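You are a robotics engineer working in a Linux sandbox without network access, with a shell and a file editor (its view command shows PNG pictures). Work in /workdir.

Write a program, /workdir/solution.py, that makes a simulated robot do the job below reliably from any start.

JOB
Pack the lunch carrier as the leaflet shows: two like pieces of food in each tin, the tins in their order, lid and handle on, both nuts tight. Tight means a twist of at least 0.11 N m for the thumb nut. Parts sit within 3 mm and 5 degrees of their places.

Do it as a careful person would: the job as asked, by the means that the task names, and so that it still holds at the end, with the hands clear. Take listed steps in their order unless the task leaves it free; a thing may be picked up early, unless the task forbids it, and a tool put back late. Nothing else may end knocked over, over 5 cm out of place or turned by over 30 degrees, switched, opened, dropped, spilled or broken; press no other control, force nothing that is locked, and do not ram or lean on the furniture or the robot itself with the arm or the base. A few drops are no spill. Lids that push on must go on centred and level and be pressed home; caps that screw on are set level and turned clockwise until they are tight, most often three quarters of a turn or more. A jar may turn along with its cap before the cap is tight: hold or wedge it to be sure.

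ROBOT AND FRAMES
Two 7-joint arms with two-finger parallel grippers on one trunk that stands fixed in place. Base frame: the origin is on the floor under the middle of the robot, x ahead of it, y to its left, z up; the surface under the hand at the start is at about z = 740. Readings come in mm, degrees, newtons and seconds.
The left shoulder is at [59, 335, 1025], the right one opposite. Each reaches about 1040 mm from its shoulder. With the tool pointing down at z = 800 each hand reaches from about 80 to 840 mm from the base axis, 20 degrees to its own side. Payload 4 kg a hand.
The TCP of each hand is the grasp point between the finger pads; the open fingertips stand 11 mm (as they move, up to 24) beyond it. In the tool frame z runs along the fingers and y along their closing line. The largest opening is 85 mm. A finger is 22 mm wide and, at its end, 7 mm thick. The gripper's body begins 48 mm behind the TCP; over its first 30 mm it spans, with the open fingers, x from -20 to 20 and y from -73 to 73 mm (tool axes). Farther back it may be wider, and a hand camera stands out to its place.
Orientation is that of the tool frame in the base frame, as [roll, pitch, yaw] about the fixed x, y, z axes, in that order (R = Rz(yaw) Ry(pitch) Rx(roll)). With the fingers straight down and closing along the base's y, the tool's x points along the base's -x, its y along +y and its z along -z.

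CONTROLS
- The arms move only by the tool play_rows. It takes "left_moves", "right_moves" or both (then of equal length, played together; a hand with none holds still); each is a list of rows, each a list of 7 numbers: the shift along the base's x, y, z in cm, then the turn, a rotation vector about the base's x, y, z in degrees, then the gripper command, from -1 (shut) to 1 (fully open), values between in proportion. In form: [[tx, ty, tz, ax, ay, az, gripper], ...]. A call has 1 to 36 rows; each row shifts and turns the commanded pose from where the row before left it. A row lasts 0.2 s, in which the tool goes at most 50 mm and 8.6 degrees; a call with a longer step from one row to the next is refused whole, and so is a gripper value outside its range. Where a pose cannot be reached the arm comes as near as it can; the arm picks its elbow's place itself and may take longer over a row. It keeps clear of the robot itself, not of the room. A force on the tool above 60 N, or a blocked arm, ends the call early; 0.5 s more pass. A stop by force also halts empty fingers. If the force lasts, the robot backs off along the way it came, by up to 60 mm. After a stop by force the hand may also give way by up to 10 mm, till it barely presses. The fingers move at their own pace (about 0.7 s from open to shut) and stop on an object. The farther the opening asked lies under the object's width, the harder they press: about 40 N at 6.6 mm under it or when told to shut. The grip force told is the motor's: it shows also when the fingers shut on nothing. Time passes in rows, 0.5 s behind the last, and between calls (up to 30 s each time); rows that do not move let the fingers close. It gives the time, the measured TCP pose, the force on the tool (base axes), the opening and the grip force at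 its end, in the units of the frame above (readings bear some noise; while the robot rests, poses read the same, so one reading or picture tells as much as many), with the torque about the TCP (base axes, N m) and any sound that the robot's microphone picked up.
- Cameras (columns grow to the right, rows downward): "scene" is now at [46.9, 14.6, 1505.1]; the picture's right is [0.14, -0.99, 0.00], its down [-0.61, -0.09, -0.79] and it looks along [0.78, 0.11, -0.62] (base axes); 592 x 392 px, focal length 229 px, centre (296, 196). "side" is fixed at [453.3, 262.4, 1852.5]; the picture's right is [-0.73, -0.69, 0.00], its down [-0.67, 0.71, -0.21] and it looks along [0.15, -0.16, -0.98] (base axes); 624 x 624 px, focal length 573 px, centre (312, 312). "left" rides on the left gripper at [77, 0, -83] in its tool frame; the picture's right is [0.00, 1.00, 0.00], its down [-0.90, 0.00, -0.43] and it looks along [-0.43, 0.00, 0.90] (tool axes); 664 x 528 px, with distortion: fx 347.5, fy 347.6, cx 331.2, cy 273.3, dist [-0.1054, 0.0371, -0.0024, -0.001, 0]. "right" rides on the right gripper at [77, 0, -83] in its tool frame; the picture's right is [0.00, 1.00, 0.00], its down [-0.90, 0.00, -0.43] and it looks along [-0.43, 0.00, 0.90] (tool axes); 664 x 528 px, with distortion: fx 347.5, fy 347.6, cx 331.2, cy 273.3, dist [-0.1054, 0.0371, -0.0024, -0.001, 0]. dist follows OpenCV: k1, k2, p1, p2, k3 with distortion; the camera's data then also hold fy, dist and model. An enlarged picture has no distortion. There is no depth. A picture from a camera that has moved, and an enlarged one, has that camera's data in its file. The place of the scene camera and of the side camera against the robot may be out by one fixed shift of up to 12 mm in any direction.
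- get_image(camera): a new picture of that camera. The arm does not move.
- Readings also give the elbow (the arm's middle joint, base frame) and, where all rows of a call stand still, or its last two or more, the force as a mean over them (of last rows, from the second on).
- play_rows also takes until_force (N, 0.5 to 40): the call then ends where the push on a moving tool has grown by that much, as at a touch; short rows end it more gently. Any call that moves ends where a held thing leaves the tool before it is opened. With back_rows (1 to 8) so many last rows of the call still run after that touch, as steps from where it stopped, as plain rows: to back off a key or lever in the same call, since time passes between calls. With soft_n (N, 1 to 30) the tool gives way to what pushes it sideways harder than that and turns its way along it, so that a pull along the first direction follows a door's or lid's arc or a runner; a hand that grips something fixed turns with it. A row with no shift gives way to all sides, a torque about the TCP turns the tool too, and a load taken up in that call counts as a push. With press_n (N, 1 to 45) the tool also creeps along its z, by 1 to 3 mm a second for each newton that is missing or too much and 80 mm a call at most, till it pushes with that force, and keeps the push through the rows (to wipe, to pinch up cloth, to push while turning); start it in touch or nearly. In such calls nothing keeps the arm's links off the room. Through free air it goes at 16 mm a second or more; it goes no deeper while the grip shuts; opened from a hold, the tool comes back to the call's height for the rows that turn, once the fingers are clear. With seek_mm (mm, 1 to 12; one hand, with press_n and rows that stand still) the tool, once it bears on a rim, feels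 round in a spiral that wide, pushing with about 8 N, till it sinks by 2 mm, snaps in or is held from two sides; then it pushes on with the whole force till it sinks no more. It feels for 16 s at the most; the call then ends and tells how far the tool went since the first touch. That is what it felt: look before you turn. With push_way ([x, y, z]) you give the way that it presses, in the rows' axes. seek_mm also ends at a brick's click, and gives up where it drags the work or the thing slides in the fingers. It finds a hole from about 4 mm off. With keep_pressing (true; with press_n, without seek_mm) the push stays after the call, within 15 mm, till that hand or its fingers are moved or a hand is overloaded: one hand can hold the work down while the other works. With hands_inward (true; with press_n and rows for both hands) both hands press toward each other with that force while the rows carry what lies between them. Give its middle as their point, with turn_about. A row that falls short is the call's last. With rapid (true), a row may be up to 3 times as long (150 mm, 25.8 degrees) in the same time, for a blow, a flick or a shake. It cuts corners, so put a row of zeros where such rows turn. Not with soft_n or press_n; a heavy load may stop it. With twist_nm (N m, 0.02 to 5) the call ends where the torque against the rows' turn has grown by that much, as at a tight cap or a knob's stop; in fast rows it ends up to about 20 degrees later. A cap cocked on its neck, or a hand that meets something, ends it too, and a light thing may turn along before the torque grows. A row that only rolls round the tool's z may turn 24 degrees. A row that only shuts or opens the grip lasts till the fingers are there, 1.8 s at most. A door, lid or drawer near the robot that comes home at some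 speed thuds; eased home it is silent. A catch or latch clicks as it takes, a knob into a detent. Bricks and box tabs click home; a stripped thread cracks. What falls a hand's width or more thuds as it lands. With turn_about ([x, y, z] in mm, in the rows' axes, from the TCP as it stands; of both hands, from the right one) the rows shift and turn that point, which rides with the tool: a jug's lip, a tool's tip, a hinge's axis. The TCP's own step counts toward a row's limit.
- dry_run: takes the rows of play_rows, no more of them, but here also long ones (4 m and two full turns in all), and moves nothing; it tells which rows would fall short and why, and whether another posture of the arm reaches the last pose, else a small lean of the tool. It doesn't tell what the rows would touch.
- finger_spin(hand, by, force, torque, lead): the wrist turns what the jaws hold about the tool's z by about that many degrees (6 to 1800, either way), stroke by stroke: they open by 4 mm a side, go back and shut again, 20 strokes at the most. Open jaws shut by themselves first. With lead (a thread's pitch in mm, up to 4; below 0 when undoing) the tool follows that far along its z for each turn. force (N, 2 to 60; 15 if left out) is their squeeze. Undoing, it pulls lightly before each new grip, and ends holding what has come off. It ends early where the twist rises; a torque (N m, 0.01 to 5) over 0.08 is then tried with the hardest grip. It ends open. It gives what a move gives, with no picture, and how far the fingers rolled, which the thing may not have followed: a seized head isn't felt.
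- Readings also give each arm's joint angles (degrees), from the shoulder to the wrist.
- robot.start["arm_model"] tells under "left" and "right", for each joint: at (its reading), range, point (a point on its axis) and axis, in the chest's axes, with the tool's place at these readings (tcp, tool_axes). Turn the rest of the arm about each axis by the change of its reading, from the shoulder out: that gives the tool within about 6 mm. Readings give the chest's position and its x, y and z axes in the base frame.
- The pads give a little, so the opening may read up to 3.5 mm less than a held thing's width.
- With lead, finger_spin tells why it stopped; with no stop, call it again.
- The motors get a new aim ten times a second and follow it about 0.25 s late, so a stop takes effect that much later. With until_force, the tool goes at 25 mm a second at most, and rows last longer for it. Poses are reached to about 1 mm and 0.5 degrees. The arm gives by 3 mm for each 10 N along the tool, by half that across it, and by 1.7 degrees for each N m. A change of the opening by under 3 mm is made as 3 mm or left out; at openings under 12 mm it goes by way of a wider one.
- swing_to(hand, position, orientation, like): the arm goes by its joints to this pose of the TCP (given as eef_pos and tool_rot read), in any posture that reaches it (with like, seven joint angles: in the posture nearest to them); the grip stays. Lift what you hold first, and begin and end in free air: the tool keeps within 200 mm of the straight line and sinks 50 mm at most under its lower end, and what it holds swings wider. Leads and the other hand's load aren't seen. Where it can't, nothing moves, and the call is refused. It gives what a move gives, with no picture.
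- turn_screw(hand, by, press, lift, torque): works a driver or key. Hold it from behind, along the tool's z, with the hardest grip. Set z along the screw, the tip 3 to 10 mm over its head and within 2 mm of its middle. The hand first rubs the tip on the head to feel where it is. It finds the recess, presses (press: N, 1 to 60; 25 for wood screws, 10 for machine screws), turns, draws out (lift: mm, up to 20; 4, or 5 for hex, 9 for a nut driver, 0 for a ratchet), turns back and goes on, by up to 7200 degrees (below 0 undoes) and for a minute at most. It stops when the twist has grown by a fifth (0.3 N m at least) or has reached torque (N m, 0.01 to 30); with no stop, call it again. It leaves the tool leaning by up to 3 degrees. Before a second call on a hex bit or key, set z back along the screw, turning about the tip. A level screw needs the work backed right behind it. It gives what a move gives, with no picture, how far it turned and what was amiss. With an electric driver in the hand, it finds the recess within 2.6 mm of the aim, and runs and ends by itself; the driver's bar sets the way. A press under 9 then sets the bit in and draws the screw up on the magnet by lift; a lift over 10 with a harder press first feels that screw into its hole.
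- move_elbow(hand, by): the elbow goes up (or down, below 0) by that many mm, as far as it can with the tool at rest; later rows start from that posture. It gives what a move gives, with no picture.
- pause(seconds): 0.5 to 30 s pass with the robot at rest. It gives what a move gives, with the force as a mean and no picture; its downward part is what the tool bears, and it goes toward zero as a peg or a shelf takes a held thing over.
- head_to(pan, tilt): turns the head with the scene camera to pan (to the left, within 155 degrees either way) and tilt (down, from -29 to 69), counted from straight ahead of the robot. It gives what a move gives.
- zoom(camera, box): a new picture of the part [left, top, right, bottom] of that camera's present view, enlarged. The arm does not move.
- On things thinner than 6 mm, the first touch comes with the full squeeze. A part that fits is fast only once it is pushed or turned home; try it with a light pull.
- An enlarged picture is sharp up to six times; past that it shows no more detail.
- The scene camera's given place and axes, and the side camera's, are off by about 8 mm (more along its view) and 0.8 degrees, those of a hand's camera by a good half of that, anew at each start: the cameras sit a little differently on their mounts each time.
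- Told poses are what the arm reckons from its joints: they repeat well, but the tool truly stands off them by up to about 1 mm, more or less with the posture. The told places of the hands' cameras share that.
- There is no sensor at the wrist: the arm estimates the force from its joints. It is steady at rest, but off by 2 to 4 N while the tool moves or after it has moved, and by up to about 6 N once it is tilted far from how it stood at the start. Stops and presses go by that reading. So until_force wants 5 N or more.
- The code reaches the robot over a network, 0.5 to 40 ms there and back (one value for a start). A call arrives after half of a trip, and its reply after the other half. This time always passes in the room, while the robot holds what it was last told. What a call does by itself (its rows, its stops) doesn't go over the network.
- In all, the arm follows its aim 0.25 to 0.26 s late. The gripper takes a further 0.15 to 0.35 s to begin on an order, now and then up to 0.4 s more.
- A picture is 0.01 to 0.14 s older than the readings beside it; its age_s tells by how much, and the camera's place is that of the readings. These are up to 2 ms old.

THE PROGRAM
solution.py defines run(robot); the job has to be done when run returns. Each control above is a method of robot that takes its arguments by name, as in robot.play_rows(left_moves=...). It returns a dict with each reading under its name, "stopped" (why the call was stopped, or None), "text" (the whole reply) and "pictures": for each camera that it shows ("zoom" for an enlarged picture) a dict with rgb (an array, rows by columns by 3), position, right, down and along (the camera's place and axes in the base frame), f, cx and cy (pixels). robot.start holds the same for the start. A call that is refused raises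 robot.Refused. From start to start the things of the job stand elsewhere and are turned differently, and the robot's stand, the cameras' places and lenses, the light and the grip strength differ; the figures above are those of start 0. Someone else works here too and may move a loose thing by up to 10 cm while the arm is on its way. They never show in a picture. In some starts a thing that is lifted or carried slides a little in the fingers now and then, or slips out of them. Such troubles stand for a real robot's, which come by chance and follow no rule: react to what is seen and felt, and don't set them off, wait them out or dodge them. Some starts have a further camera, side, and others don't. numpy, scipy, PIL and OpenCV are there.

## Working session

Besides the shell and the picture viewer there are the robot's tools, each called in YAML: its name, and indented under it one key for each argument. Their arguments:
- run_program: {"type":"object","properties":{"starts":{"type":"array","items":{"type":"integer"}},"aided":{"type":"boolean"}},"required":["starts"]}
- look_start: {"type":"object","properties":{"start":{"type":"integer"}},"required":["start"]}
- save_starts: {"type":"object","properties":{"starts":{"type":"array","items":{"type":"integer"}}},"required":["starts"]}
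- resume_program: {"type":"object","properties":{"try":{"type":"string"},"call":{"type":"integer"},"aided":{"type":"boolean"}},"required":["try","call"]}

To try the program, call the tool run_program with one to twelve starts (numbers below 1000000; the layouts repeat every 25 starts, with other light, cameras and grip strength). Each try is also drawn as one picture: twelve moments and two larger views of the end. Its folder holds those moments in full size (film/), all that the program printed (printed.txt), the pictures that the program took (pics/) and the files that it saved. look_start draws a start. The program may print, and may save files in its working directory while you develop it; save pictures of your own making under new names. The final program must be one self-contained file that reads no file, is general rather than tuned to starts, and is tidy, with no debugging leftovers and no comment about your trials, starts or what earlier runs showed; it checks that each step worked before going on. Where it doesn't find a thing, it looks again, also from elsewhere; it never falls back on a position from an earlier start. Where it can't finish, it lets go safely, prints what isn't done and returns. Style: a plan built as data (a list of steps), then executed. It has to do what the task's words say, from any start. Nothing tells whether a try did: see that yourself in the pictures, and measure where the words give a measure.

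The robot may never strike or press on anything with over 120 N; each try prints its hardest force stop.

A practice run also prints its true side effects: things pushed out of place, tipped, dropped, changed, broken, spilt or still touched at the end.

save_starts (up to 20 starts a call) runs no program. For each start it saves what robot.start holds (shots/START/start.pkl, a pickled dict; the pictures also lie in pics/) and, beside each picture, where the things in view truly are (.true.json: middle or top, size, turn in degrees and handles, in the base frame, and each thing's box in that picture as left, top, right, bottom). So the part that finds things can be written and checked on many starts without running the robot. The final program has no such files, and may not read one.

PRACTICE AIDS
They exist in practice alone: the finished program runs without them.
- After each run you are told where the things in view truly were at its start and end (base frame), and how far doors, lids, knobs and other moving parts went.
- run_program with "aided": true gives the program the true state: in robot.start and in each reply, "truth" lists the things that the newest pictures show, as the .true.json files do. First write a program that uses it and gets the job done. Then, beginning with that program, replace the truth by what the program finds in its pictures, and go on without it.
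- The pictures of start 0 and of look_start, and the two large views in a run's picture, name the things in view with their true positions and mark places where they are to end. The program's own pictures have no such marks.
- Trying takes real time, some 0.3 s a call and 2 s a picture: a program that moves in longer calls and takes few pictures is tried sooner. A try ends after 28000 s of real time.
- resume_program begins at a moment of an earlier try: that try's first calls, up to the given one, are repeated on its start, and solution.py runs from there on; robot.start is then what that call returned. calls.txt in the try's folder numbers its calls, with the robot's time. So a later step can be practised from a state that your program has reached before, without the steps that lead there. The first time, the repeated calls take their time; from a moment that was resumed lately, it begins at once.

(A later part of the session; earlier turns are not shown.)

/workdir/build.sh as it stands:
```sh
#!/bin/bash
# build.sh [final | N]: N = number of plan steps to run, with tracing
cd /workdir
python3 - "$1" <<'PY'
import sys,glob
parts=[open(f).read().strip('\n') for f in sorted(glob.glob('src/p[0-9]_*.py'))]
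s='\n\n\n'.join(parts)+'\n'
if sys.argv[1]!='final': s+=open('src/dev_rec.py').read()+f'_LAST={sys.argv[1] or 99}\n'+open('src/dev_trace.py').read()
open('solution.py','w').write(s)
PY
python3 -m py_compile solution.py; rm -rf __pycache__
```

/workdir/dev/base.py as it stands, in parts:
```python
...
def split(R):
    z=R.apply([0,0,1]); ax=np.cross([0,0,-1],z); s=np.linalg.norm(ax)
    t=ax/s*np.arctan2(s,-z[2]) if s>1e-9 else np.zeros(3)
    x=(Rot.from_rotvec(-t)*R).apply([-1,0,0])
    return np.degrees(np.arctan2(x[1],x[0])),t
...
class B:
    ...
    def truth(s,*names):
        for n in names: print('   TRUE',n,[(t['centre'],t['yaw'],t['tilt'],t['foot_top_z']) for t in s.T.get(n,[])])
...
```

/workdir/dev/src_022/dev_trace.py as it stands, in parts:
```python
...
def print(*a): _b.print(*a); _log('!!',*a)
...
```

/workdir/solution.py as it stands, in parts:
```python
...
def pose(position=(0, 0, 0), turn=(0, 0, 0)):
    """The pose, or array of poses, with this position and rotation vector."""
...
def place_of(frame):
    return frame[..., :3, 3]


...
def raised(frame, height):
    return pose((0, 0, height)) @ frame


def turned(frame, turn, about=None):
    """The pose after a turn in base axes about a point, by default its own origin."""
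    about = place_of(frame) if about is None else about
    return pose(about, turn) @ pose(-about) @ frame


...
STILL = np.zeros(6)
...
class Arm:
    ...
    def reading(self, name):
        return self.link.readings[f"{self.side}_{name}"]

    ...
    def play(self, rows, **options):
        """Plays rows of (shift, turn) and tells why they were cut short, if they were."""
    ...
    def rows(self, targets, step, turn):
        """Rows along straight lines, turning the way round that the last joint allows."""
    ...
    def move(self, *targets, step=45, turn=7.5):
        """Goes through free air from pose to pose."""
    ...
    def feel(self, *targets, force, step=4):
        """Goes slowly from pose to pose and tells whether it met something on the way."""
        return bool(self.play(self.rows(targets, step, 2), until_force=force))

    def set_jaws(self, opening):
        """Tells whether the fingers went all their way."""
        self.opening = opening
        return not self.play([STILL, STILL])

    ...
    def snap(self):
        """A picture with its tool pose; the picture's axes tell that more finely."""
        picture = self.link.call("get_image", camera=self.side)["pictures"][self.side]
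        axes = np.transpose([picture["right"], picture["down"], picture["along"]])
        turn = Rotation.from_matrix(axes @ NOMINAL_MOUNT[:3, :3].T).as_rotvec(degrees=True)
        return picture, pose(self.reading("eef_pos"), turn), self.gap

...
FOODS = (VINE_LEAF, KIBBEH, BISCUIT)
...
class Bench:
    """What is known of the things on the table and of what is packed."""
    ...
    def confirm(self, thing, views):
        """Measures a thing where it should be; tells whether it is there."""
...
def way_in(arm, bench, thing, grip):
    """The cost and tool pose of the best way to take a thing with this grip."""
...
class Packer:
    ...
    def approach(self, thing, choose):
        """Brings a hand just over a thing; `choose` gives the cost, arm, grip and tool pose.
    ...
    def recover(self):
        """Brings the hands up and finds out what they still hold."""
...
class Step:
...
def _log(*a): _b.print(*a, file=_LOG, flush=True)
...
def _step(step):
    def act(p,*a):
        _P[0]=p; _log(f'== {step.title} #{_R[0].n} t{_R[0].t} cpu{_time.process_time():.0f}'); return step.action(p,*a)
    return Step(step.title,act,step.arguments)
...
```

```bash
cd /workdir; for s in 1 2 5; do echo "== $s"; awk '/^XX vine/{p=1} /^  #|^XX kibb|^     [a-z]/{p=0} p' runs/027_start$s/log.txt | grep -E 'XX|40.2\]|39.3\]|37.3\]|34.6\]' | cut -c1-330; done; for s in 0 1 6 10 19 26 2 5; do echo "== $s"; grep -A1 'XX kibb' runs/027_start$s/log.txt | grep '39.6\]' | cut -c1-420;  grep -A1 'XX kibb' runs/027_start$s/log.txt | grep '41\]' | tr ' ' '\n' | grep -E '!|/[0-9][0-9]\.' | head -3; done; grep -n "until_force': 5" runs/027_start26/log.txt | cut -c1-250
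```

```text
== 1
XX vine [630, -30] 
    [40.2] 40.8/1.2>40.8/1.0 40.8/1.0>40.8/1.0 40.5/0.1!*>40.8/0.3 40.8/0.2>40.8/0.0 40.8/1.0>40.8/0.7 40.8/0.1>41.1/0.6 40.5/0.7>40.5/0.7 40.5/0.9>40.5/0.7 40.5/0.4>40.5/0.6 40.8/0.4>40.5/0.4 40.8/0.8>40.8/0.1 40.8/0.3>40.8/0.1(z[758.0, 780.0] [43.0, 43.0, 22.0]) 
    [39.3] 39.6/0.3!*>39.6/0.5 38.1/1.7>38.1/1.2 40.0/1.1>40.0/0.0 40.0/0.6>40.0/0.0 39.3/0.9>39.3/0.4 39.6/0.8>39.6/0.4 39.6/1.0>39.6/0.4 39.6/0.5>39.6/0.4 40.0/0.7>40.0/0.5 40.0/0.3>40.0/0.4 38.1/1.4>38.1/1.3 40.0/0.2>40.0/0.2 40.0/0.6>40.0/0.5 39.3/0.3>39.3/0.6(z[758.0, 779.0] [43.0, 43.0, 22.0]) 
XX vine [555, -178] 
    [37.3] 38.8/1.9>38.4/2.3 38.4/2.3>38.4/2.3 38.4/1.9*>38.4/2.1 38.4/2.9>38.4/2.3 38.8/2.4>38.8/2.1 38.4/2.6>38.4/2.1 38.4/2.1>38.4/2.5 38.4/2.4>38.4/2.0 38.4/2.1*>38.4/1.9 38.1/3.0>37.6/2.8(z[758.0, 779.0] [43.0, 43.0, 22.0]) 
    [34.6] 35.5/2.6>35.5/1.9 35.5/3.4>35.5/2.9 42.0/0.1*>36.7/7.2! 35.5/2.8>35.2/2.4 35.5/2.0*>35.5/2.4 35.5/2.6>35.5/2.6 32.5/25.2*>35.5/2.4! 35.5/3.2*>35.5/1.5 35.5/2.3>35.5/2.6 35.2/3.8*>35.2/3.2(z[757.0, 778.0] [43.0, 43.0, 22.0]) 
== 2
XX vine [609, -108] 
    [40.2] 40.5/1.3>40.5/0.5 40.8/1.0>40.8/0.2 40.8/0.2!*>40.8/0.9 40.8/0.8>39.9/0.1! 40.5/0.6>40.5/0.6 40.8/0.6>40.8/0.6 41.1/0.3!>40.8/0.5 40.5/0.9>40.5/1.3 40.8/0.8>40.8/1.1 39.9/0.1!*>40.5/0.6 40.8/0.7>40.8/0.6 47.7/1.8!*>40.8/0.5(z[758.0, 780.0] [43.0, 43.0, 22.0]) 
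    [39.3] 40.5/1.4>39.9/1.5 39.9/1.2*>39.9/1.1 40.8/2.3!*>39.9/1.1 39.6/1.1>39.6/1.1 39.9/1.1>39.9/1.0 39.9/1.3>39.6/0.9 40.5/1.8>39.9/1.6 39.9/1.5>39.6/1.3 39.9/1.2>39.9/0.7 39.9/1.7>39.6/1.2 39.9/1.3>39.9/0.6 39.9/0.9>39.9/1.0 40.5/0.8>39.3/0.7! 40.8/1.9>39.9/0.9(z[755.0, 776.0] [43.0, 43.0, 22.0]) 
XX vine [508, -240] 
    [37.3] 38.7/2.8>38.7/2.0 38.7/2.8>38.7/2.3 38.7/3.0>38.7/2.4 38.7/2.8>38.7/2.1 38.7/2.8>38.7/2.7 38.7/3.1>38.7/2.4 38.7/2.3>38.7/2.0 38.7/3.1>38.7/2.1 38.7/2.9>38.7/1.9 38.7/3.0>38.7/2.0(z[758.0, 779.0] [43.0, 43.0, 22.0]) 
    [34.6] 37.2/3.8>37.2/3.6 36.9/4.4>36.9/4.3 36.9/4.1*>36.3/4.8 36.9/5.1*>36.9/3.9 36.9/4.0>36.9/3.5 36.9/4.6>36.3/4.1 37.2/3.8>37.2/3.1 36.9/4.6>36.9/3.9 36.9/3.8*>36.9/4.1 37.2/4.1>37.2/3.0(z[757.0, 779.0] [43.0, 43.0, 22.0]) 
== 5
XX vine [569, -179] 
    [40.2] 40.8/1.0>40.8/0.6 40.0/1.8>40.0/2.0 40.0/1.7>40.0/0.6 40.8/0.4!*>40.8/1.0 40.0/2.2>39.6/1.7 40.8/1.2>40.8/0.9 40.0/1.0>40.0/1.4 40.8/1.1!*>40.8/0.3 39.6/1.5>39.6/1.3 40.5/0.8!*>40.8/0.9 43.2/0.0*>40.8/0.5! 47.3/1.7!>40.5/1.6(z[758.0, 779.0] [43.0, 43.0, 22.0]) 
    [39.3] 40.0/1.3>40.0/1.0 39.6/2.2>39.6/1.2 40.0/1.0>40.0/1.0 39.6/1.5>39.6/1.3 40.0/1.6>40.0/1.2 39.6/1.5>39.6/1.9 40.0/1.3>40.0/1.3 42.3/1.7!*>39.6/1.4 40.0/1.0>40.0/1.4 39.6/1.4>39.3/1.4 40.0/1.6>40.0/0.7 39.6/0.9>39.6/1.4 40.0/1.1>40.0/1.3 39.6/1.9>39.6/1.4(z[758.0, 779.0] [43.0, 43.0, 22.0]) 
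XX vine [623, -23] 
    [37.3] 38.1/2.9>38.1/2.4 38.1/2.1>38.1/2.8 42.3/1.8!*>38.4/2.5 38.4/2.2>38.4/1.8 38.4/2.5>38.4/2.4 38.4/2.1>38.4/1.9 38.4/2.3>38.4/2.3 38.4/2.5>38.4/2.3 38.4/2.6>38.4/2.3 38.4/2.3>38.4/2.6(z[758.0, 779.0] [43.0, 43.0, 22.0]) 
    [34.6] 36.7/4.6>36.7/4.3 36.4/4.1>36.4/4.6 36.7/4.0>36.7/4.0 36.4/4.4>36.4/4.4 36.4/5.1*>36.4/4.3 36.7/4.2>36.7/3.8 36.4/4.8>36.4/4.4 36.7/3.9>36.7/3.9 36.0/5.2>36.7/4.3 36.4/4.6>36.4/4.8(z[758.0, 779.0] [43.0, 43.0, 22.0]) 
== 0
    [39.6] 41.3/6.2>41.3/5.6 41.3/5.2>41.3/6.6 41.3/4.7>41.3/5.1 41.7/4.6>41.7/4.1 41.0/14.4>39.8/0.0! 41.7/6.0!*>41.3/3.6 41.3/4.4>41.3/4.7 41.3/3.8>41.3/4.0 41.0/6.7>41.0/6.7 41.3/5.2>41.3/5.3 41.3/4.4>41.3/4.6 40.6/0.7!*>40.6/1.0! 40.2/2.1>40.2/1.8 40.6/1.5>40.6/0.9 40.2/3.1>40.2/2.0 40.6/1.5>40.6/1.8 40.6/2.9>40.6/2.9 41.0/1.2>41.0/1.0 40.6/2.2>40.6/2.7 41.0/1.3>41.0/1.5(z[759.0, 786.0] [43.0, 43.0, 27.0])
39.4/28.5>41.0/0.0!>41.0/0.2>41.0/0.3>41.0/0.2>
== 1
    [39.6] 41.7/4.5>41.7/5.1 41.7/4.3>41.7/4.4 41.1/6.1>41.1/6.3 41.7/4.6>41.7/5.2 41.1/7.4>43.5/0.0! 40.8/2.7>40.8/2.4 42.3/1.9!>40.0/2.2 40.5/1.1>40.5/0.7 40.5/0.4>40.5/0.6 40.0/1.4>40.0/1.3 40.5/0.4>40.5/0.4 40.5/0.9>40.5/0.9 40.0/2.2>40.0/2.3 40.0/0.9>40.0/1.3 40.5/1.2>40.5/0.6 40.0/1.6>40.0/1.3 40.0/1.3>40.0/0.4 40.5/0.5>40.5/0.5 40.0/1.7>40.0/1.6 40.0/0.5>40.0/0.3(z[758.0, 785.0] [43.0, 43.0, 27.0])
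45.2/0.0!>41.7/1.8>41.7/2.2>41.7/2.0>41.7/1.8>
== 6
    [39.6] 41.2/5.2>41.2/5.7 41.2/4.4>41.2/5.0 40.8/7.3>40.8/6.8 41.2/4.6>41.2/5.6 40.8/7.2>40.8/6.9 41.2/5.5>41.2/5.0 40.8/7.1>40.8/7.3 41.2/5.9>41.2/5.7 38.9/32.3>40.0/0.0! 40.0/1.9>40.0/2.1 40.0/0.9>40.0/0.4 40.4/0.6>40.0/0.1 40.4/0.6>40.4/1.3 40.0/1.9>40.0/1.6 40.0/0.5>40.0/0.6 40.4/0.3>40.4/0.5 39.6/1.8>39.6/2.2 40.0/0.8>40.0/0.7 40.4/1.0>40.4/0.8 39.6/1.1>39.6/1.1(z[757.0, 785.0] [43.0, 43.0, 27.0])
40.0/32.5>43.2/0.1!>40.4/1.4>40.4/1.1>40.4/0.8>
== 10
    [39.6] 41.5/5.7>41.5/5.5 41.5/5.4>41.5/4.8 41.5/5.9>41.5/5.9 41.5/4.8>41.5/5.3 40.8/1.6!*>40.8/2.1 40.5/3.3>40.5/3.3 38.1/28.6>41.5/0.1! 40.5/0.9>40.5/0.1 40.5/0.2>40.5/0.4 40.1/2.2>40.1/2.2 40.5/1.5>40.5/0.8 40.5/0.9>40.5/0.5 40.1/2.1>40.1/2.1 40.5/1.3>40.5/0.9 40.5/0.2>40.5/0.2 40.1/1.6>40.1/2.0 40.1/1.0>40.1/0.8 40.5/0.3>40.1/0.5 40.1/0.7>40.1/0.1 39.4/1.4>39.4/1.8(z[758.0, 785.0] [43.0, 43.0, 27.0])
40.8/24.1>43.2/0.0!>41.1/3.5>41.1/2.9>41.1/2.9>
== 19
    [39.6] 41.6/3.9!*>39.6/0.1! 40.7/6.7>40.7/6.5 40.7/7.0>40.7/7.0 41.1/5.3>41.1/5.8 40.7/6.9>40.7/7.0 41.1/6.4>41.1/5.9 41.1/5.3>41.1/5.6 40.7/7.3>40.7/7.4 41.1/5.6>41.1/6.2 40.7/6.4>40.7/6.8 41.1/5.2>41.1/5.7 40.7/6.6>40.7/7.0 41.1/5.4>41.1/5.9 40.7/6.5>40.7/6.3 41.1/5.5>41.1/5.3 44.4/2.3!*>40.0/0.9 40.0/0.7>40.0/0.8 40.0/0.4>40.0/0.0 40.0/0.2>40.0/0.0 40.0/0.1>40.0/0.1(z[744.0, 771.0] [43.0, 43.0, 27.0])
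39.6/33.8>40.7/0.1!>40.7/0.0>40.7/0.1>40.7/0.0>
== 26
    [39.6] 41.6/6.2>41.6/6.3 41.6/4.8>41.6/5.0 41.6/5.4>41.6/5.3 41.6/4.9>41.6/5.0 41.6/4.3>41.6/4.4 41.2/5.6>41.2/5.1 41.6/4.6>41.6/4.3 41.6/4.9>41.6/4.6 41.2/5.1>41.6/5.2 41.6/5.0>41.6/4.6 41.2/5.5>41.2/6.1 41.6/5.4>41.6/5.2 41.6/4.5>41.6/3.9 41.2/5.4>41.2/5.4 41.6/4.4>41.6/4.6 41.6/3.5>41.6/3.5 41.2/4.9*>41.2/5.3 41.2/4.5>41.2/4.2 41.6/4.2>41.6/4.3 41.6/4.1>33.5/0.0!(z[744.0, 771.0] [43.0, 43.0, 27.0])
41.6/12.2>42.0/2.4!>42.0/2.2>42.0/1.7>42.0/2.1>
43.2/0.1!>46.0/0.0>42.0/3.4>42.0/3.3>42.0/2.5>
41.2/18.2>44.0/1.2!>42.0/2.0>42.0/2.1>42.0/1.9>
== 2
    [39.6] 41.7/3.8>41.7/3.6 41.7/4.2>41.7/3.8 41.7/3.5>41.7/3.0 41.1/4.3>41.1/4.0 41.7/3.1>41.7/2.9 41.7/3.3>41.7/2.7 41.1/4.1>41.1/3.9 41.7/3.1>41.7/3.3 41.7/3.0>41.7/2.5 41.1/3.8>41.1/4.1 41.7/2.9>41.7/2.7 41.7/2.7>41.7/2.3 41.1/3.4>41.1/3.1 41.7/3.5>41.7/3.0 41.7/2.5>42.0/4.7 41.1/4.2>41.1/3.8 41.7/2.5>41.7/3.2 41.1/4.0>41.1/3.6 41.7/2.8>41.7/2.6 41.7/2.7>41.7/2.7(z[758.0, 785.0] [43.0, 43.0, 27.0])
41.7/14.8>44.1/0.0!>42.0/1.8>42.0/2.2>42.0/1.4>
39.9/20.4>41.7/14.2!>41.7/1.6>41.7/2.2>41.7/1.2>
39.9/19.2>49.5/0.1!>41.7/2.0>41.7/2.4>41.7/2.6>
== 5
    [39.6] 42.0/4.1>42.0/4.0 41.7/4.4>41.7/5.2 41.7/4.9>41.7/5.0 41.1/4.8>41.1/4.9 41.7/5.8*>41.7/6.0 41.7/4.1>41.7/4.1 41.7/4.9>41.7/5.1 41.7/5.0>41.7/4.8 41.7/5.2>41.7/5.2 41.7/4.1>41.7/3.2 41.7/4.8>41.7/4.4 41.7/3.5>41.7/3.8 41.7/4.2>41.7/4.1 41.1/6.1>41.1/5.6 41.7/3.2>41.7/3.8 41.1/4.9>41.1/4.5 41.1/5.3>41.1/5.1 41.7/3.4>41.7/3.4 41.1/5.5>41.1/4.6 41.7/3.6>41.7/3.5(z[758.0, 785.0] [43.0, 43.0, 27.0])
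41.1/14.0>49.1/1.3!>42.0/0.9>42.0/1.4>42.0/1.1>
40.8/20.2>44.4/1.7!>42.0/1.5>42.0/1.4>42.0/0.7>
46.8/1.4!>41.7/1.4>41.7/2.2>41.7/2.0>41.7/1.3>
29:  #30 l 66.1 n25 [629.3 -30.6 810.8] [179.8  -0.1 -45.2] [ 0.6 -0.6  0.2] Tz -0.14 g 56.4 0.0 j7 -0.3 {'until_force': 5} ["stopped in row 3 (left hand): the force on the tool changed by as much as was asked; the commanded pose now lies on the row'
175:  #169 r 233.2 n25 [ 556.9 -178.   763.7] [179.9   0.1  30. ] [-1.7 -1.   4.1] Tz -0.02 g 56.0 0.0 j7 -0.2 {'until_force': 5} ["stopped in row 23 (right hand): the force on the tool changed by as much as was asked; the commanded pose now lies on 
347:  #333 r 437.5 n25 [ 629.2 -105.   763.8] [180.   -0.3  30. ] [-0.7 -3.2  2.6] Tz -0.09 g 56.4 0.0 j7 0.9 {'until_force': 5} ["stopped in row 24 (right hand): the force on the tool changed by as much as was asked; the commanded pose now lies on t
449:  #425 r 531.1 n25 [561.  -27.1 763.7] [-180.     0.1   29.9] [-0.7 -0.3  4.7] Tz 0.01 g 56.4 0.1 j7 -8.4 {'until_force': 5} ["stopped in row 23 (right hand): the force on the tool changed by as much as was asked; the commanded pose now lies on t
```

```bash
cd /workdir; cat > dev/x_food4.py <<'EOF'

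def _sweep(p):
    b=p.bench
    things=[t for t in b.loose if t.kind in FOODS]
    plans=[(things[1],[38.2]*45,1),(things[4],[37.8]*45,1),(things[0],[39.7]*3,2),(things[3],[39.7]*3,2)]
    for thing,asks,mode in plans:
        up=4.4
        def choose():
            o=[]
            for arm in p.arms:
                g=thing.kind.grips[0]; c,t=way_in(arm,b,thing,g); o.append((c+2*arm.is_parked,arm,g,t))
            return min(o,key=lambda x:x[0])
        try:
            arm,tool=p.approach(thing,choose)
            arm.move(raised(tool,10))
            for _ in range(3):
                arm.feel(raised(tool,-14),force=5,step=2.5)
                if arm.tool[2,3]<tool[2,3]:break
            z0=arm.tool[2,3]; tool=raised(tool,z0+up-tool[2,3])
            arm.move(tool); out=[]; last=None
            now=lambda:arm.link.readings['time_s']
            rd=lambda s:f"{arm.gap}/{arm.reading('finger_force')}{'!' if s else ''}"
            def where():
                arm.snap(); ts=[t for l in _R[0].truth.values() for t in l if norm(np.array(t['centre'][:2])-place_of(arm.tool)[:2])<15 and 'platter' not in t['name']]
                return f"(dz{arm.tool[2,3]-ts[0]['centre'][2]:.1f} t{ts[0]['tilt']})" if ts else '(?)'
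            for i,ask in enumerate(asks):
                if ask!=last: out.append(f'\n    [{ask}]'); last=ask
                o=rd(not arm.set_jaws(ask))
                if mode==2 or i+1==len(asks):
                    for k in range(2): o+='>'+rd(arm.play([STILL]))
                    o+=where(); arm.move(raised(arm.tool,25),step=9)
                    for k in range(2 if mode==2 else 3):
                        hi=raised(tool,60); 
                        arm.move(hi,pose((-40,100,0))@hi); arm.move(turned(hi,(0,0,25))); arm.move(hi); arm.play([STILL]*15)
                    o+='>>'+rd(0)+where()
                    arm.move(raised(tool,10)); arm.feel(raised(tool,0.5),force=6)
                out.append(o)
                arm.opening=56
                arm.play([STILL,*arm.rows([tool],5,5)])
            _log('XX',thing.name[:4],[round(float(v)) for v in place_of(thing.frame)[:2]],' '.join(out))
            arm.move(raised(tool,60))
        except Trouble as e: _log('XX trouble',e,' '.join(out)); p.recover()
Bench.confirm.__globals__['looks_like0']=looks_like
def looks_like(kind,views,frame):
    return _sys._getframe(1).f_code.co_name=='confirm' or looks_like0(kind,views,frame)
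PLAN=[PLAN[0],_step(Step('sweep',_sweep))]
EOF
./build.sh; cat dev/x_food4.py >> solution.py
```

```text
(no output)
```

run_program:
  starts: [0,6,10,19,1,3]
  aided: true

```text
start 0: the program ran to its end; ended at 560 s after 370 calls; force stops 0; side effects: lc food0a on the floor; picture: runs/028_start0/film.png
truly, at the start (base frame, mm): carrier frame middle [735.0, 100.0, 813.0], turned -90.0 degrees; green tin middle [587.0, 306.0, 760.0], turned -75.0 degrees; stuffed vine leaf middle [575.0, -245.0, 755.0], turned -10.0 degrees; stuffed vine leaf middle [645.0, -95.0, 755.0], turned 30.0 degrees; red tin middle [618.0, 531.0, 760.0], turned 19.0 degrees; kibbeh dome middle [575.0, -95.0, 757.0], turned -90.0 degrees; kibbeh dome middle [645.0, -170.0, 757.0], turned 70.0 degrees; yellow tin middle [836.0, 301.0, 760.0], turned -78.0 degrees; semolina biscuit middle [575.0, -170.0, 755.0], turned -50.0 degrees; semolina biscuit middle [645.0, -245.0, 755.0], turned 110.0 degrees; carrier lid middle [827.0, -78.0, 754.0], turned 79.0 degrees; carrier handle middle [854.0, -225.0, 771.0], turned -28.0 degrees; thumb nut middle [706.0, 338.0, 748.0], turned -123.0 degrees; thumb nut middle [619.0, 68.0, 748.0], turned -17.0 degrees; blue platter middle [610.0, -170.0, 746.0], turned -90.0 degrees
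truly, at the end (base frame, mm): carrier frame middle [735.0, 100.0, 813.0], turned -90.0 degrees; green tin middle [587.0, 306.0, 760.0], turned -75.0 degrees; stuffed vine leaf middle [504.0, -274.0, 11.0], turned -101.0 degrees; stuffed vine leaf middle [646.0, -95.0, 755.0], turned 31.0 degrees; red tin middle [618.0, 531.0, 760.0], turned 19.0 degrees; kibbeh dome middle [575.0, -94.0, 757.0], turned -90.0 degrees; kibbeh dome middle [647.0, -169.0, 757.0], turned 75.0 degrees; yellow tin middle [836.0, 301.0, 760.0], turned -78.0 degrees; semolina biscuit middle [575.0, -170.0, 755.0], turned -50.0 degrees; semolina biscuit middle [645.0, -245.0, 755.0], turned 110.0 degrees; carrier lid middle [827.0, -78.0, 754.0], turned 79.0 degrees; carrier handle middle [854.0, -225.0, 771.0], turned -28.0 degrees; thumb nut middle [706.0, 338.0, 748.0], turned -123.0 degrees; thumb nut middle [619.0, 68.0, 748.0], turned -17.0 degrees; blue platter middle [610.0, -170.0, 746.0], turned -90.0 degrees
The lunch carrier is packed.

start 6: the program ran to its end; ended at 592 s after 381 calls; force stops 0; side effects: none; picture: runs/028_start6/film.png
truly, at the start (base frame, mm): carrier frame middle [717.0, 183.0, 813.0], turned 157.0 degrees; green tin middle [621.0, 417.0, 760.0], turned -77.0 degrees; stuffed vine leaf middle [575.0, -145.0, 755.0], turned -10.0 degrees; stuffed vine leaf middle [645.0, 5.0, 755.0], turned 30.0 degrees; red tin middle [686.0, 676.0, 760.0], turned -135.0 degrees; kibbeh dome middle [575.0, 5.0, 757.0], turned -90.0 degrees; kibbeh dome middle [645.0, -70.0, 757.0], turned 70.0 degrees; yellow tin middle [788.0, 417.0, 760.0], turned -83.0 degrees; semolina biscuit middle [575.0, -70.0, 755.0], turned -50.0 degrees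; semolina biscuit middle [645.0, -145.0, 755.0], turned 110.0 degrees; carrier lid middle [816.0, -12.0, 754.0], turned -100.0 degrees; carrier handle middle [860.0, -161.0, 771.0], turned -144.0 degrees; thumb nut middle [536.0, 155.0, 748.0], turned -39.0 degrees; thumb nut middle [566.0, 99.0, 748.0], turned 45.0 degrees; blue platter middle [610.0, -70.0, 746.0], turned -90.0 degrees
truly, at the end (base frame, mm): carrier frame middle [717.0, 183.0, 813.0], turned 157.0 degrees; green tin middle [621.0, 417.0, 760.0], turned -77.0 degrees; stuffed vine leaf middle [576.0, -144.0, 755.0], turned -11.0 degrees; stuffed vine leaf middle [645.0, 5.0, 755.0], turned 29.0 degrees; red tin middle [686.0, 676.0, 760.0], turned -135.0 degrees; kibbeh dome middle [574.0, 7.0, 757.0], turned -90.0 degrees; kibbeh dome middle [646.0, -69.0, 757.0], turned 75.0 degrees; yellow tin middle [788.0, 417.0, 760.0], turned -83.0 degrees; semolina biscuit middle [575.0, -70.0, 755.0], turned -50.0 degrees; semolina biscuit middle [645.0, -145.0, 755.0], turned 110.0 degrees; carrier lid middle [816.0, -12.0, 754.0], turned -100.0 degrees; carrier handle middle [860.0, -161.0, 771.0], turned -144.0 degrees; thumb nut middle [536.0, 155.0, 748.0], turned -39.0 degrees; thumb nut middle [566.0, 99.0, 748.0], turned 45.0 degrees; blue platter middle [610.0, -70.0, 746.0], turned -90.0 degrees
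The lunch carrier is packed.

start 10: the program ran to its end; ended at 574 s after 380 calls; force stops 0; side effects: none; picture: runs/028_start10/film.png
truly, at the start (base frame, mm): carrier frame middle [752.0, 165.0, 813.0], turned -3.0 degrees; green tin middle [547.0, 361.0, 760.0], turned -84.0 degrees; stuffed vine leaf middle [506.0, -146.0, 755.0], turned -21.0 degrees; stuffed vine leaf middle [604.0, -12.0, 755.0], turned 19.0 degrees; red tin middle [753.0, 555.0, 760.0], turned 98.0 degrees; kibbeh dome middle [535.0, 1.0, 757.0], turned -101.0 degrees; kibbeh dome middle [589.0, -86.0, 757.0], turned 59.0 degrees; yellow tin middle [797.0, 347.0, 760.0], turned -87.0 degrees; semolina biscuit middle [521.0, -72.0, 755.0], turned -61.0 degrees; semolina biscuit middle [575.0, -159.0, 755.0], turned 99.0 degrees; carrier lid middle [749.0, -66.0, 754.0], turned -95.0 degrees; carrier handle middle [750.0, -301.0, 771.0], turned 79.0 degrees; thumb nut middle [467.0, 149.0, 748.0], turned 64.0 degrees; thumb nut middle [698.0, 300.0, 748.0], turned 3.0 degrees; blue platter middle [555.0, -79.0, 746.0], turned -101.0 degrees
truly, at the end (base frame, mm): carrier frame middle [752.0, 165.0, 813.0], turned -3.0 degrees; green tin middle [547.0, 361.0, 760.0], turned -84.0 degrees; stuffed vine leaf middle [506.0, -145.0, 755.0], turned -15.0 degrees; stuffed vine leaf middle [603.0, -12.0, 755.0], turned 18.0 degrees; red tin middle [753.0, 555.0, 760.0], turned 98.0 degrees; kibbeh dome middle [536.0, 1.0, 757.0], turned -108.0 degrees; kibbeh dome middle [589.0, -85.0, 757.0], turned 54.0 degrees; yellow tin middle [797.0, 347.0, 760.0], turned -87.0 degrees; semolina biscuit middle [521.0, -72.0, 755.0], turned -61.0 degrees; semolina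 biscuit middle [575.0, -159.0, 755.0], turned 99.0 degrees; carrier lid middle [749.0, -66.0, 754.0], turned -95.0 degrees; carrier handle middle [750.0, -301.0, 771.0], turned 79.0 degrees; thumb nut middle [467.0, 149.0, 748.0], turned 64.0 degrees; thumb nut middle [698.0, 300.0, 748.0], turned 3.0 degrees; blue platter middle [555.0, -79.0, 746.0], turned -101.0 degrees; carrier leaflet middle [1000.0, 196.0, 873.0], turned -93.0 degrees
The lunch carrier is packed.

start 19: the program ran to its end; ended at 596 s after 380 calls; force stops 0; side effects: none; picture: runs/028_start19/film.png
truly, at the start (base frame, mm): carrier frame middle [712.0, 221.0, 813.0], turned 177.0 degrees; green tin middle [540.0, 354.0, 760.0], turned -88.0 degrees; stuffed vine leaf middle [519.0, -84.0, 755.0], turned -8.0 degrees; stuffed vine leaf middle [583.0, 69.0, 755.0], turned 32.0 degrees; red tin middle [668.0, 656.0, 760.0], turned -104.0 degrees; kibbeh dome middle [513.0, 66.0, 757.0], turned -88.0 degrees; kibbeh dome middle [586.0, -6.0, 757.0], turned 72.0 degrees; yellow tin middle [784.0, 397.0, 760.0], turned -100.0 degrees; semolina biscuit middle [516.0, -9.0, 755.0], turned -48.0 degrees; semolina biscuit middle [589.0, -81.0, 755.0], turned 112.0 degrees; carrier lid middle [753.0, -14.0, 754.0], turned -87.0 degrees; carrier handle middle [750.0, -209.0, 771.0], turned 53.0 degrees; thumb nut middle [592.0, 205.0, 748.0], turned -14.0 degrees; thumb nut middle [661.0, 376.0, 748.0], turned 29.0 degrees; blue platter middle [551.0, -8.0, 746.0], turned -88.0 degrees
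truly, at the end (base frame, mm): carrier frame middle [712.0, 221.0, 813.0], turned 177.0 degrees; green tin middle [540.0, 354.0, 760.0], turned -88.0 degrees; stuffed vine leaf middle [520.0, -84.0, 755.0], turned -7.0 degrees; stuffed vine leaf middle [583.0, 70.0, 755.0], turned 32.0 degrees; red tin middle [668.0, 656.0, 760.0], turned -104.0 degrees; kibbeh dome middle [512.0, 66.0, 757.0], turned -90.0 degrees; kibbeh dome middle [585.0, -7.0, 757.0], turned 69.0 degrees; yellow tin middle [784.0, 397.0, 760.0], turned -100.0 degrees; semolina biscuit middle [516.0, -9.0, 755.0], turned -48.0 degrees; semolina biscuit middle [589.0, -81.0, 755.0], turned 112.0 degrees; carrier lid middle [753.0, -14.0, 754.0], turned -87.0 degrees; carrier handle middle [750.0, -209.0, 771.0], turned 53.0 degrees; thumb nut middle [592.0, 205.0, 748.0], turned -14.0 degrees; thumb nut middle [661.0, 376.0, 748.0], turned 29.0 degrees; blue platter middle [551.0, -8.0, 746.0], turned -88.0 degrees
The lunch carrier is packed.

start 1: the program ran to its end; ended at 595 s after 388 calls; force stops 0; side effects: none; picture: runs/028_start1/film.png
truly, at the start (base frame, mm): carrier frame middle [721.0, 180.0, 813.0], turned -61.0 degrees; green tin middle [574.0, 401.0, 760.0], turned -85.0 degrees; stuffed vine leaf middle [555.0, -178.0, 755.0], turned -12.0 degrees; stuffed vine leaf middle [629.0, -30.0, 755.0], turned 28.0 degrees; red tin middle [690.0, 658.0, 760.0], turned -162.0 degrees; kibbeh dome middle [560.0, -28.0, 757.0], turned -92.0 degrees; kibbeh dome middle [627.0, -105.0, 757.0], turned 68.0 degrees; yellow tin middle [747.0, 434.0, 760.0], turned -108.0 degrees; semolina biscuit middle [557.0, -103.0, 755.0], turned -52.0 degrees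; semolina biscuit middle [625.0, -180.0, 755.0], turned 108.0 degrees; carrier lid middle [849.0, -28.0, 754.0], turned -88.0 degrees; carrier handle middle [848.0, -189.0, 771.0], turned -164.0 degrees; thumb nut middle [576.0, 101.0, 748.0], turned -66.0 degrees; thumb nut middle [556.0, 171.0, 748.0], turned 121.0 degrees; blue platter middle [592.0, -104.0, 746.0], turned -92.0 degrees
truly, at the end (base frame, mm): carrier frame middle [721.0, 180.0, 813.0], turned -61.0 degrees; green tin middle [574.0, 401.0, 760.0], turned -85.0 degrees; stuffed vine leaf middle [580.0, -160.0, 755.0], turned -10.0 degrees; stuffed vine leaf middle [630.0, -30.0, 755.0], turned 35.0 degrees; red tin middle [690.0, 658.0, 760.0], turned -162.0 degrees; kibbeh dome middle [560.0, -28.0, 757.0], turned -87.0 degrees; kibbeh dome middle [627.0, -105.0, 757.0], turned 74.0 degrees; yellow tin middle [747.0, 434.0, 760.0], turned -108.0 degrees; semolina biscuit middle [557.0, -103.0, 755.0], turned -52.0 degrees; semolina biscuit middle [625.0, -180.0, 755.0], turned 108.0 degrees; carrier lid middle [849.0, -28.0, 754.0], turned -88.0 degrees; carrier handle middle [848.0, -189.0, 771.0], turned -164.0 degrees; thumb nut middle [576.0, 101.0, 748.0], turned -66.0 degrees; thumb nut middle [556.0, 171.0, 748.0], turned 121.0 degrees; blue platter middle [592.0, -104.0, 746.0], turned -92.0 degrees
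The lunch carrier is packed.

start 3: the program ran to its end; ended at 584 s after 381 calls; force stops 0; side effects: none; picture: runs/028_start3/film.png
truly, at the start (base frame, mm): carrier frame middle [779.0, 191.0, 813.0], turned -168.0 degrees; green tin middle [580.0, 438.0, 760.0], turned -86.0 degrees; stuffed vine leaf middle [608.0, -140.0, 755.0], turned 1.0 degrees; stuffed vine leaf middle [649.0, 20.0, 755.0], turned 41.0 degrees; red tin middle [709.0, 641.0, 760.0], turned 149.0 degrees; kibbeh dome middle [581.0, 7.0, 757.0], turned -79.0 degrees; kibbeh dome middle [663.0, -54.0, 757.0], turned 81.0 degrees; yellow tin middle [788.0, 422.0, 760.0], turned -88.0 degrees; semolina biscuit middle [594.0, -67.0, 755.0], turned -39.0 degrees; semolina biscuit middle [677.0, -128.0, 755.0], turned 121.0 degrees; carrier lid middle [841.0, 2.0, 754.0], turned -145.0 degrees; carrier handle middle [625.0, -253.0, 771.0], turned 169.0 degrees; thumb nut middle [619.0, 134.0, 748.0], turned 92.0 degrees; thumb nut middle [595.0, 263.0, 748.0], turned -7.0 degrees; blue platter middle [629.0, -60.0, 746.0], turned -79.0 degrees
truly, at the end (base frame, mm): carrier frame middle [779.0, 191.0, 813.0], turned -168.0 degrees; green tin middle [580.0, 438.0, 760.0], turned -86.0 degrees; stuffed vine leaf middle [610.0, -142.0, 755.0], turned -3.0 degrees; stuffed vine leaf middle [650.0, 21.0, 755.0], turned 40.0 degrees; red tin middle [709.0, 641.0, 760.0], turned 149.0 degrees; kibbeh dome middle [582.0, 7.0, 757.0], turned -75.0 degrees; kibbeh dome middle [664.0, -53.0, 757.0], turned 75.0 degrees; yellow tin middle [788.0, 422.0, 760.0], turned -88.0 degrees; semolina biscuit middle [594.0, -67.0, 755.0], turned -39.0 degrees; semolina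 biscuit middle [677.0, -128.0, 755.0], turned 121.0 degrees; carrier lid middle [841.0, 2.0, 754.0], turned -145.0 degrees; carrier handle middle [625.0, -253.0, 771.0], turned 169.0 degrees; thumb nut middle [619.0, 134.0, 748.0], turned 92.0 degrees; thumb nut middle [595.0, 263.0, 748.0], turned -7.0 degrees; blue platter middle [629.0, -60.0, 746.0], turned -79.0 degrees; carrier leaflet middle [1046.0, 181.0, 873.0], turned -88.0 degrees
The lunch carrier is packed.
```

```bash
cd /workdir; for s in 0 6 10 19 1 3; do echo "== $s"; grep -A1 '^XX' runs/028_start$s/log.txt | grep -E '^XX t|^    \[' | python3 -c "
import sys,re
for l in sys.stdin:
    w=l.split()
    if w[0] in('[38.2]','[37.8]'):
        f=[float(x.split('/')[1].rstrip('!')) for x in w[1:45]]
        print(w[0],min(f),max(f),[x for x in w[1:45] if '!' in x],' '.join(w[45:]))
    else: print(l.strip()[:330])
"; done; grep -n -B6 -A3 "held thing" runs/028_start0/log.txt | cut -c1-200 | tail -30
```

```text
== 0
[38.2] 7.7 11.6 [] 40.6/7.5>40.6/7.3>40.6/7.5(dz8.4 t0)>>40.6/7.3(dz8.7 t0)
[37.8] 9.1 12.2 [] 40.6/9.7>40.6/9.8>40.6/9.9(dz10.4 t0)>>40.6/8.6(dz8.7 t0)
XX trouble the right arm stopped in row 1 (right hand): the held thing left the tool; the commanded pose is now the measured one
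[39.7] 40.6/1.5>40.2/1.5>40.6/1.6(dz12.6 t0)>>40.2/1.0(dz14.7 t4) 41.7/0.2>40.2/0.3!>40.2/0.9(dz11.7 t0)>>40.2/1.4(dz11.7 t0)
[39.7] 38.6/2.4>38.6/2.4>38.6/2.2(dz12.5 t0)>>38.6/1.9(dz13.9 t3) 40.2/0.9>40.2/1.1>40.2/1.1(dz12.6 t0)>>40.2/1.1(dz14.2 t3) 40.6/1.2>40.6/1.0>40.6/1.0(dz11.5 t0)>>40.6/0.4(dz11.4 t0)
== 6
[38.2] 7.8 12.5 [] 40.4/8.5>40.4/8.8>40.4/8.9(dz10.6 t0)>>40.4/9.3(dz10.6 t0)
[37.8] 8.9 13.2 [] 40.4/10.6>40.4/9.9>40.4/10.5(dz11.3 t0)>>40.4/10.7(dz10.4 t0)
[39.7] 40.0/1.5>40.0/0.7>40.0/1.1(dz13.6 t0)>>40.0/1.3(dz14.1 t0) 40.4/0.0>40.4/0.9>40.4/1.0(dz14.8 t0)>>40.4/0.9(dz14.7 t0) 40.4/0.1!>40.4/0.6>40.4/0.4(dz14.3 t0)>>40.4/0.3(dz14.4 t0)
[39.7] 40.0/1.9>40.0/1.5>40.0/1.1(dz13.9 t0)>>40.0/1.4(dz14.0 t0) 40.4/1.0>40.4/1.5>40.4/0.5(dz14.3 t0)>>40.4/1.4(dz14.7 t1) 39.1/1.6>39.1/1.7>39.1/1.2(dz13.9 t0)>>39.1/1.1(dz14.4 t0)
== 10
[38.2] 8.0 12.7 [] 40.8/9.5>40.8/8.7>40.8/8.8(dz10.3 t0)>>40.5/7.2(dz11.6 t4)
[37.8] 9.3 13.7 [] 40.5/9.9>40.5/9.5>40.5/10.2(dz11.1 t0)>>40.5/9.9(dz11.0 t0)
[39.7] 40.5/1.3>40.5/1.5>40.5/1.5(dz13.2 t0)>>40.5/1.3(dz13.4 t1) 40.1/1.3>40.1/1.7>40.1/1.8(dz12.9 t0)>>39.4/1.4(dz14.3 t1) 40.1/1.8>40.1/1.0>40.1/1.3(dz13.5 t0)>>40.1/1.1(dz13.4 t0)
[39.7] 40.5/1.2>40.5/1.0>40.5/1.2(dz14.0 t0)>>40.5/1.4(dz14.6 t0) 39.1/2.0>39.1/1.4>39.1/1.4(dz14.3 t0)>>39.1/1.7(dz15.8 t4) 39.1/1.6>39.1/1.5>39.1/2.1(dz12.9 t0)>>39.1/1.2(dz13.8 t1)
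== 19
[38.2] 8.0 11.8 [] 40.5/11.5>40.5/11.3>40.5/11.0(dz10.5 t0)>>40.5/10.9(dz10.9 t0)
[37.8] 9.3 13.8 [] 40.5/11.5>40.5/11.6>40.5/11.9(dz10.5 t0)>>40.5/10.6(dz10.8 t0)
[39.7] 40.0/1.5>40.0/0.7>40.0/1.0(dz13.2 t0)>>40.0/1.4(dz13.3 t0) 39.2/1.3>39.2/1.3>39.2/1.7(dz14.1 t0)>>39.2/1.7(dz14.7 t1) 39.2/1.7>39.2/1.6>39.2/1.8(dz13.4 t0)>>39.2/1.9(dz14.0 t0)
[39.7] 39.6/1.8>39.2/1.5>39.2/1.8(dz13.6 t0)>>39.2/1.1(dz13.5 t0) 39.2/1.5>39.2/1.3>39.2/1.2(dz13.8 t0)>>39.2/1.4(dz14.1 t0) 39.2/2.1>39.2/2.1>39.2/1.4(dz14.1 t0)>>39.2/2.1(dz14.8 t0)
== 1
[38.2] 6.0 9.3 [] 40.8/7.3>40.8/7.3>40.8/7.0(dz10.1 t0)>>40.5/7.1(dz9.9 t0)
[37.8] 7.0 11.3 [] 40.5/8.2>40.5/8.0>40.5/8.3(dz10.5 t0)>>40.5/8.3(dz10.2 t0)
[39.7] 33.7/8.6>41.1/0.1!>41.1/0.0(dz12.2 t0)>>40.5/0.0(dz72.9 t0) 39.6/0.6>39.6/0.6>39.6/0.4(dz11.3 t0)>>39.6/0.3(dz11.0 t1) 40.0/1.2>40.0/0.2>40.0/0.8(dz13.1 t0)>>40.0/0.9(dz13.6 t0)
[39.7] 40.5/1.1>40.5/1.0>40.5/1.4(dz13.0 t0)>>40.5/1.1(dz13.1 t0) 40.0/0.8!>40.0/1.3>40.0/0.8(dz12.2 t0)>>40.0/1.8(dz12.7 t0) 40.5/1.5>40.5/1.5>40.5/1.2(dz12.9 t0)>>40.5/0.3(dz12.5 t0)
== 3
[38.2] 5.2 7.6 [] 40.8/7.1>40.8/7.0>40.8/7.1(dz10.8 t0)>>40.8/6.5(dz10.1 t0)
[37.8] 5.9 8.7 [] 40.8/7.3>40.8/7.4>40.8/6.9(dz11.3 t0)>>40.8/6.0(dz9.9 t0)
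[39.7] 40.4/1.6!>40.0/0.9>40.0/1.2(dz12.8 t0)>>40.0/0.7(dz12.7 t0) 40.8/1.4>40.4/1.0>40.4/0.9(dz13.6 t0)>>40.4/0.6(dz14.0 t0) 40.0/1.3>40.0/1.3>40.0/0.9(dz12.8 t0)>>39.6/0.9(dz14.9 t4)
[39.7] 40.4/1.0>40.4/0.5>40.4/0.9(dz13.3 t0)>>40.4/0.9(dz13.8 t1) 40.4/1.5>40.4/0.9>40.4/0.8(dz13.2 t0)>>40.4/1.2(dz13.7 t0) 40.0/0.9>40.0/1.3>40.0/1.4(dz13.3 t0)>>40.0/0.8(dz14.0 t0)
288-  #278 r 429.5 n15 [ 575.1 -243.9  828.2] [-179.8    0.    45.2] [-0.7  1.  -0.6] Tz -0.04 g 40.2 1.4 j7 24.1  
289-  #279 r 431.0 n5 [ 534.9 -144.   827.5] [-179.9    0.    44.8] [-2.5  0.1 -1.3] Tz 0.09 g 40.2 0.9 j7 12.0  
290-  #280 r 432.7 n5 [ 575.  -244.9  827.2] [179.9   0.1  69.8] [ 0.3  0.6 -1.7] Tz 0.17 g 40.2 1.5 j7 44.3  
291-  #281 r 434.2 n5 [ 575.5 -244.9  827.8] [180.    0.   45.3] [-0.3  0.1 -1. ] Tz 0.12 g 40.2 1.1 j7 24.4  
292-  #282 r 437.8 n15 [ 575.5 -245.   827.7] [180.    0.1  45.3] [-0.3  0.1 -1. ] Tz 0.12 g 40.2 1.0 j7 24.5  
293-  #284 r 438.9 n3 [ 573.8 -243.9  776.5] [179.8  -0.3  44.9] [-1.4 -0.7 -0.3] Tz 0.08 g 40.2 0.9 j7 22.7  
294:  #285 r 440.2 n3 [ 574.6 -244.1  768.4] [180.    0.1  44.9] [-1.1 -0.8  0.7] Tz 0.09 g 40.2 1.1 j7 22.7 {'until_force': 6} ['stopped in row 3 (right hand): the held thing left the tool; the comma
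295-  #286 r 441.6 n2 [ 574.2 -244.3  767. ] [180.    0.1  44.9] [-2.  -0.9  0.3] Tz 0.08 g 56.2 0.0 j7 22.7  
296-  #287 r 443.5 n2 [ 574.2 -244.3  767.2] [180.    0.1  44.9] [-0.8 -0.8 -1.1] Tz 0.16 g 41.7 0.2 j7 22.6  
297:  #288 r 443.9 n1 [ 574.  -244.3  766.7] [180.    0.1  44.9] [-0.2 -1.5 -1.8] Tz 0.15 g 40.2 0.3 j7 22.6  ['stopped in row 1 (right hand): the held thing left the tool; the commanded pose is now t
298-  #289 r 444.7 n1 [ 574.1 -244.3  766.7] [180.    0.1  44.9] [-0.1 -1.7 -1.5] Tz 0.15 g 40.2 0.9 j7 22.6  
299-  #291 r 446.0 n4 [ 573.6 -244.3  791.6] [179.9   0.1  44.9] [-1.7  0.7  0.3] Tz -0.02 g 40.2 0.7 j7 23.1  
300-  #292 r 447.6 n5 [ 534.9 -143.9  827.2] [179.9   0.1  44.9] [-0.3 -0.2  0.7] Tz 0.03 g 40.2 0.7 j7 12.3  
--
309-  #302 r 464.5 n3 [ 574.8 -244.   767.6] [180.   -0.1  45.2] [-0.5 -0.1 -1.1] Tz 0.25 g 40.2 0.6 j7 23.6 {'until_force': 6} 
310-  #303 r 465.8 n2 [ 575.  -245.1  767.7] [180.   -0.1  45.2] [-0.4  0.  -0.5] Tz 0.22 g 55.8 0.1 j7 23.7  
311-  #304 r 467.1 n2 [ 575.  -245.1  767.9] [180.   -0.1  45.2] [-0.5  0.  -0.3] Tz 0.21 g 40.6 1.0 j7 23.7  
312-  #305 r 467.9 n1 [ 575.  -245.1  767.9] [180.   -0.1  45.2] [-0.3 -0.1 -0.2] Tz 0.22 g 40.2 1.0 j7 23.7  
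313-  #306 r 468.6 n1 [ 575.  -245.1  767.9] [180.   -0.1  45.2] [-0.4  0.   0. ] Tz 0.22 g 40.2 0.8 j7 23.7  
314-  #308 r 469.9 n4 [ 574.5 -244.9  792.8] [180.   -0.2  45.2] [-1.9 -1.7 -0.7] Tz -0.08 g 40.6 2.2 j7 24.3  
315:  #309 r 470.6 n5 [ 574.6 -244.2  809.6] [-179.9    0.    44.7] [-1.  -1.7 -0.8] Tz 0.0 g 40.2 0.9 j7 24.2  ['stopped in row 1 (right hand): the held thing left the tool; the commanded pose is now
316:XX trouble the right arm stopped in row 1 (right hand): the held thing left the tool; the commanded pose is now the measured one 
317-    [39.7] 40.6/1.5>40.2/1.5>40.6/1.6(dz12.6 t0)>>40.2/1.0(dz14.7 t4) 41.7/0.2>40.2/0.3!>40.2/0.9(dz11.7 t0)>>40.2/1.4(dz11.7 t0)
318-  #310 r 472.7 n8 [ 573.8 -243.9 1030.3] [-179.9    0.    44.7] [-0.1  0.8 -1. ] Tz 0.03 g 40.2 0.9 j7 28.5  
319-  #311 r 474.7 n0 [ 450.1 -380.3 1020.1] [180.   -0.1   0.1] [ 0.1  0.6 -0.4] Tz -0.03 g 40.2 0.7 j7 6.7  
```

```bash
cd /workdir; for d in runs/01[0-9]_* runs/02[0-3]_*; do [ -f $d/log.txt ] || continue; n=$(grep -c '^== pack' $d/log.txt); [ $n -gt 0 ] || continue; echo "$d packs=$n $(awk '/^== /{s=$0} /held thing left|thud|clatter|crash/{match($0,/#[0-9]+ . [0-9.]+/); a=substr($0,RSTART,RLENGTH); match($0,/ g [0-9.]+ [0-9.]+/); g=substr($0,RSTART,RLENGTH); match($0,/\[[^]]*\]/); p=substr($0,RSTART,RLENGTH); split(s,w," "); printf "\n     %s %s | %s %s %s %s", w[4],w[5],a,p,g,($0~/thud/?"THUD":"")}' $d/log.txt)"; done | cut -c1-140 | head -120
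```

```text
runs/021_start0 packs=5 
     vine leaf | #93 l 177.3 [581.1 107.1 821.1]  g 40.2 0.1 
     vine leaf |    
runs/021_start12 packs=8 
     vine leaf | #135 l 251.2 [ 597.1 -179.1  769.9]  g 39.7 0.0 
runs/021_start19 packs=5 
runs/021_start3 packs=5 
     carrier near | #53 l 104.4 [596.2 263.6 792.7]  g 19.6 0.1 
     carrier near |    
runs/022_start0 packs=20 
     vine leaf | #103 l 197.3 [ 570.3 -243.1  768.2]  g 39.8 0.0 
     kibbeh #151 | #159 l 293.9 [ 640.9 -168.4  768.4]  g 42.9 0.0 
     nut #471 | #481 l 760.5 [641.8 195.6 999.8]  g 20.3 0.1 THUD
     nut #471 |    
runs/022_start12 packs=11 
     kibbeh #172 | #183 l 325.2 [546.7 164.1 987.7]  g 40.9 0.1 THUD
     kibbeh #172 |    
runs/022_start19 packs=16 
runs/022_start3 packs=15 
     vine leaf | #107 l 210.0 [ 605.4 -139.9  767.8]  g 43.6 1.7 
runs/023_start1 packs=14 
     kibbeh #244 | #252 l 435.6 [ 625.7 -104.   767.5]  g 41.7 1.2 
runs/023_start10 packs=12 
     biscuit #191 | #199 l 338.1 [519.6 -72.  766.7]  g 40.5 0.1 
runs/023_start11 packs=1 
     carrier near | #56 l 101.8 [595.9 143.7 918.4]  g 20.1 0.0 THUD
     carrier near |    
runs/023_start2 packs=14 
runs/023_start4 packs=17 
     vine leaf | #88 l 172.1 [590.3  50.  791.4]  g 38.8 0.0 
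     vine leaf |    
     vine leaf | #106 l 204.1 [591.5  50.2 859.5]  g 38.4 0.0 
     vine leaf |    
runs/023_start5 packs=13 
     biscuit #208 | #216 r 364.6 [ 639.4 -171.4  766.1]  g 40.5 1.8 
runs/023_start6 packs=6 
     vine leaf | #93 l 179.2 [645.2   4.5 766.8]  g 38.9 0.7 
     vine leaf | #105 l 204.6 [644.    3.8 766.6]  g 39.1 0.5 
runs/023_start7 packs=12 
runs/023_start8 packs=12 
     vine leaf | #77 l 150.3 [603.   -0.8 766.6]  g 39.2 1.6 
     kibbeh #153 | #161 l 277.9 [603.8 -75.  766.2]  g 41.9 1.8 
runs/023_start9 packs=13 
     vine leaf | #87 l 169.8 [577.    3.  766.7]  g 39.3 0.7 
```

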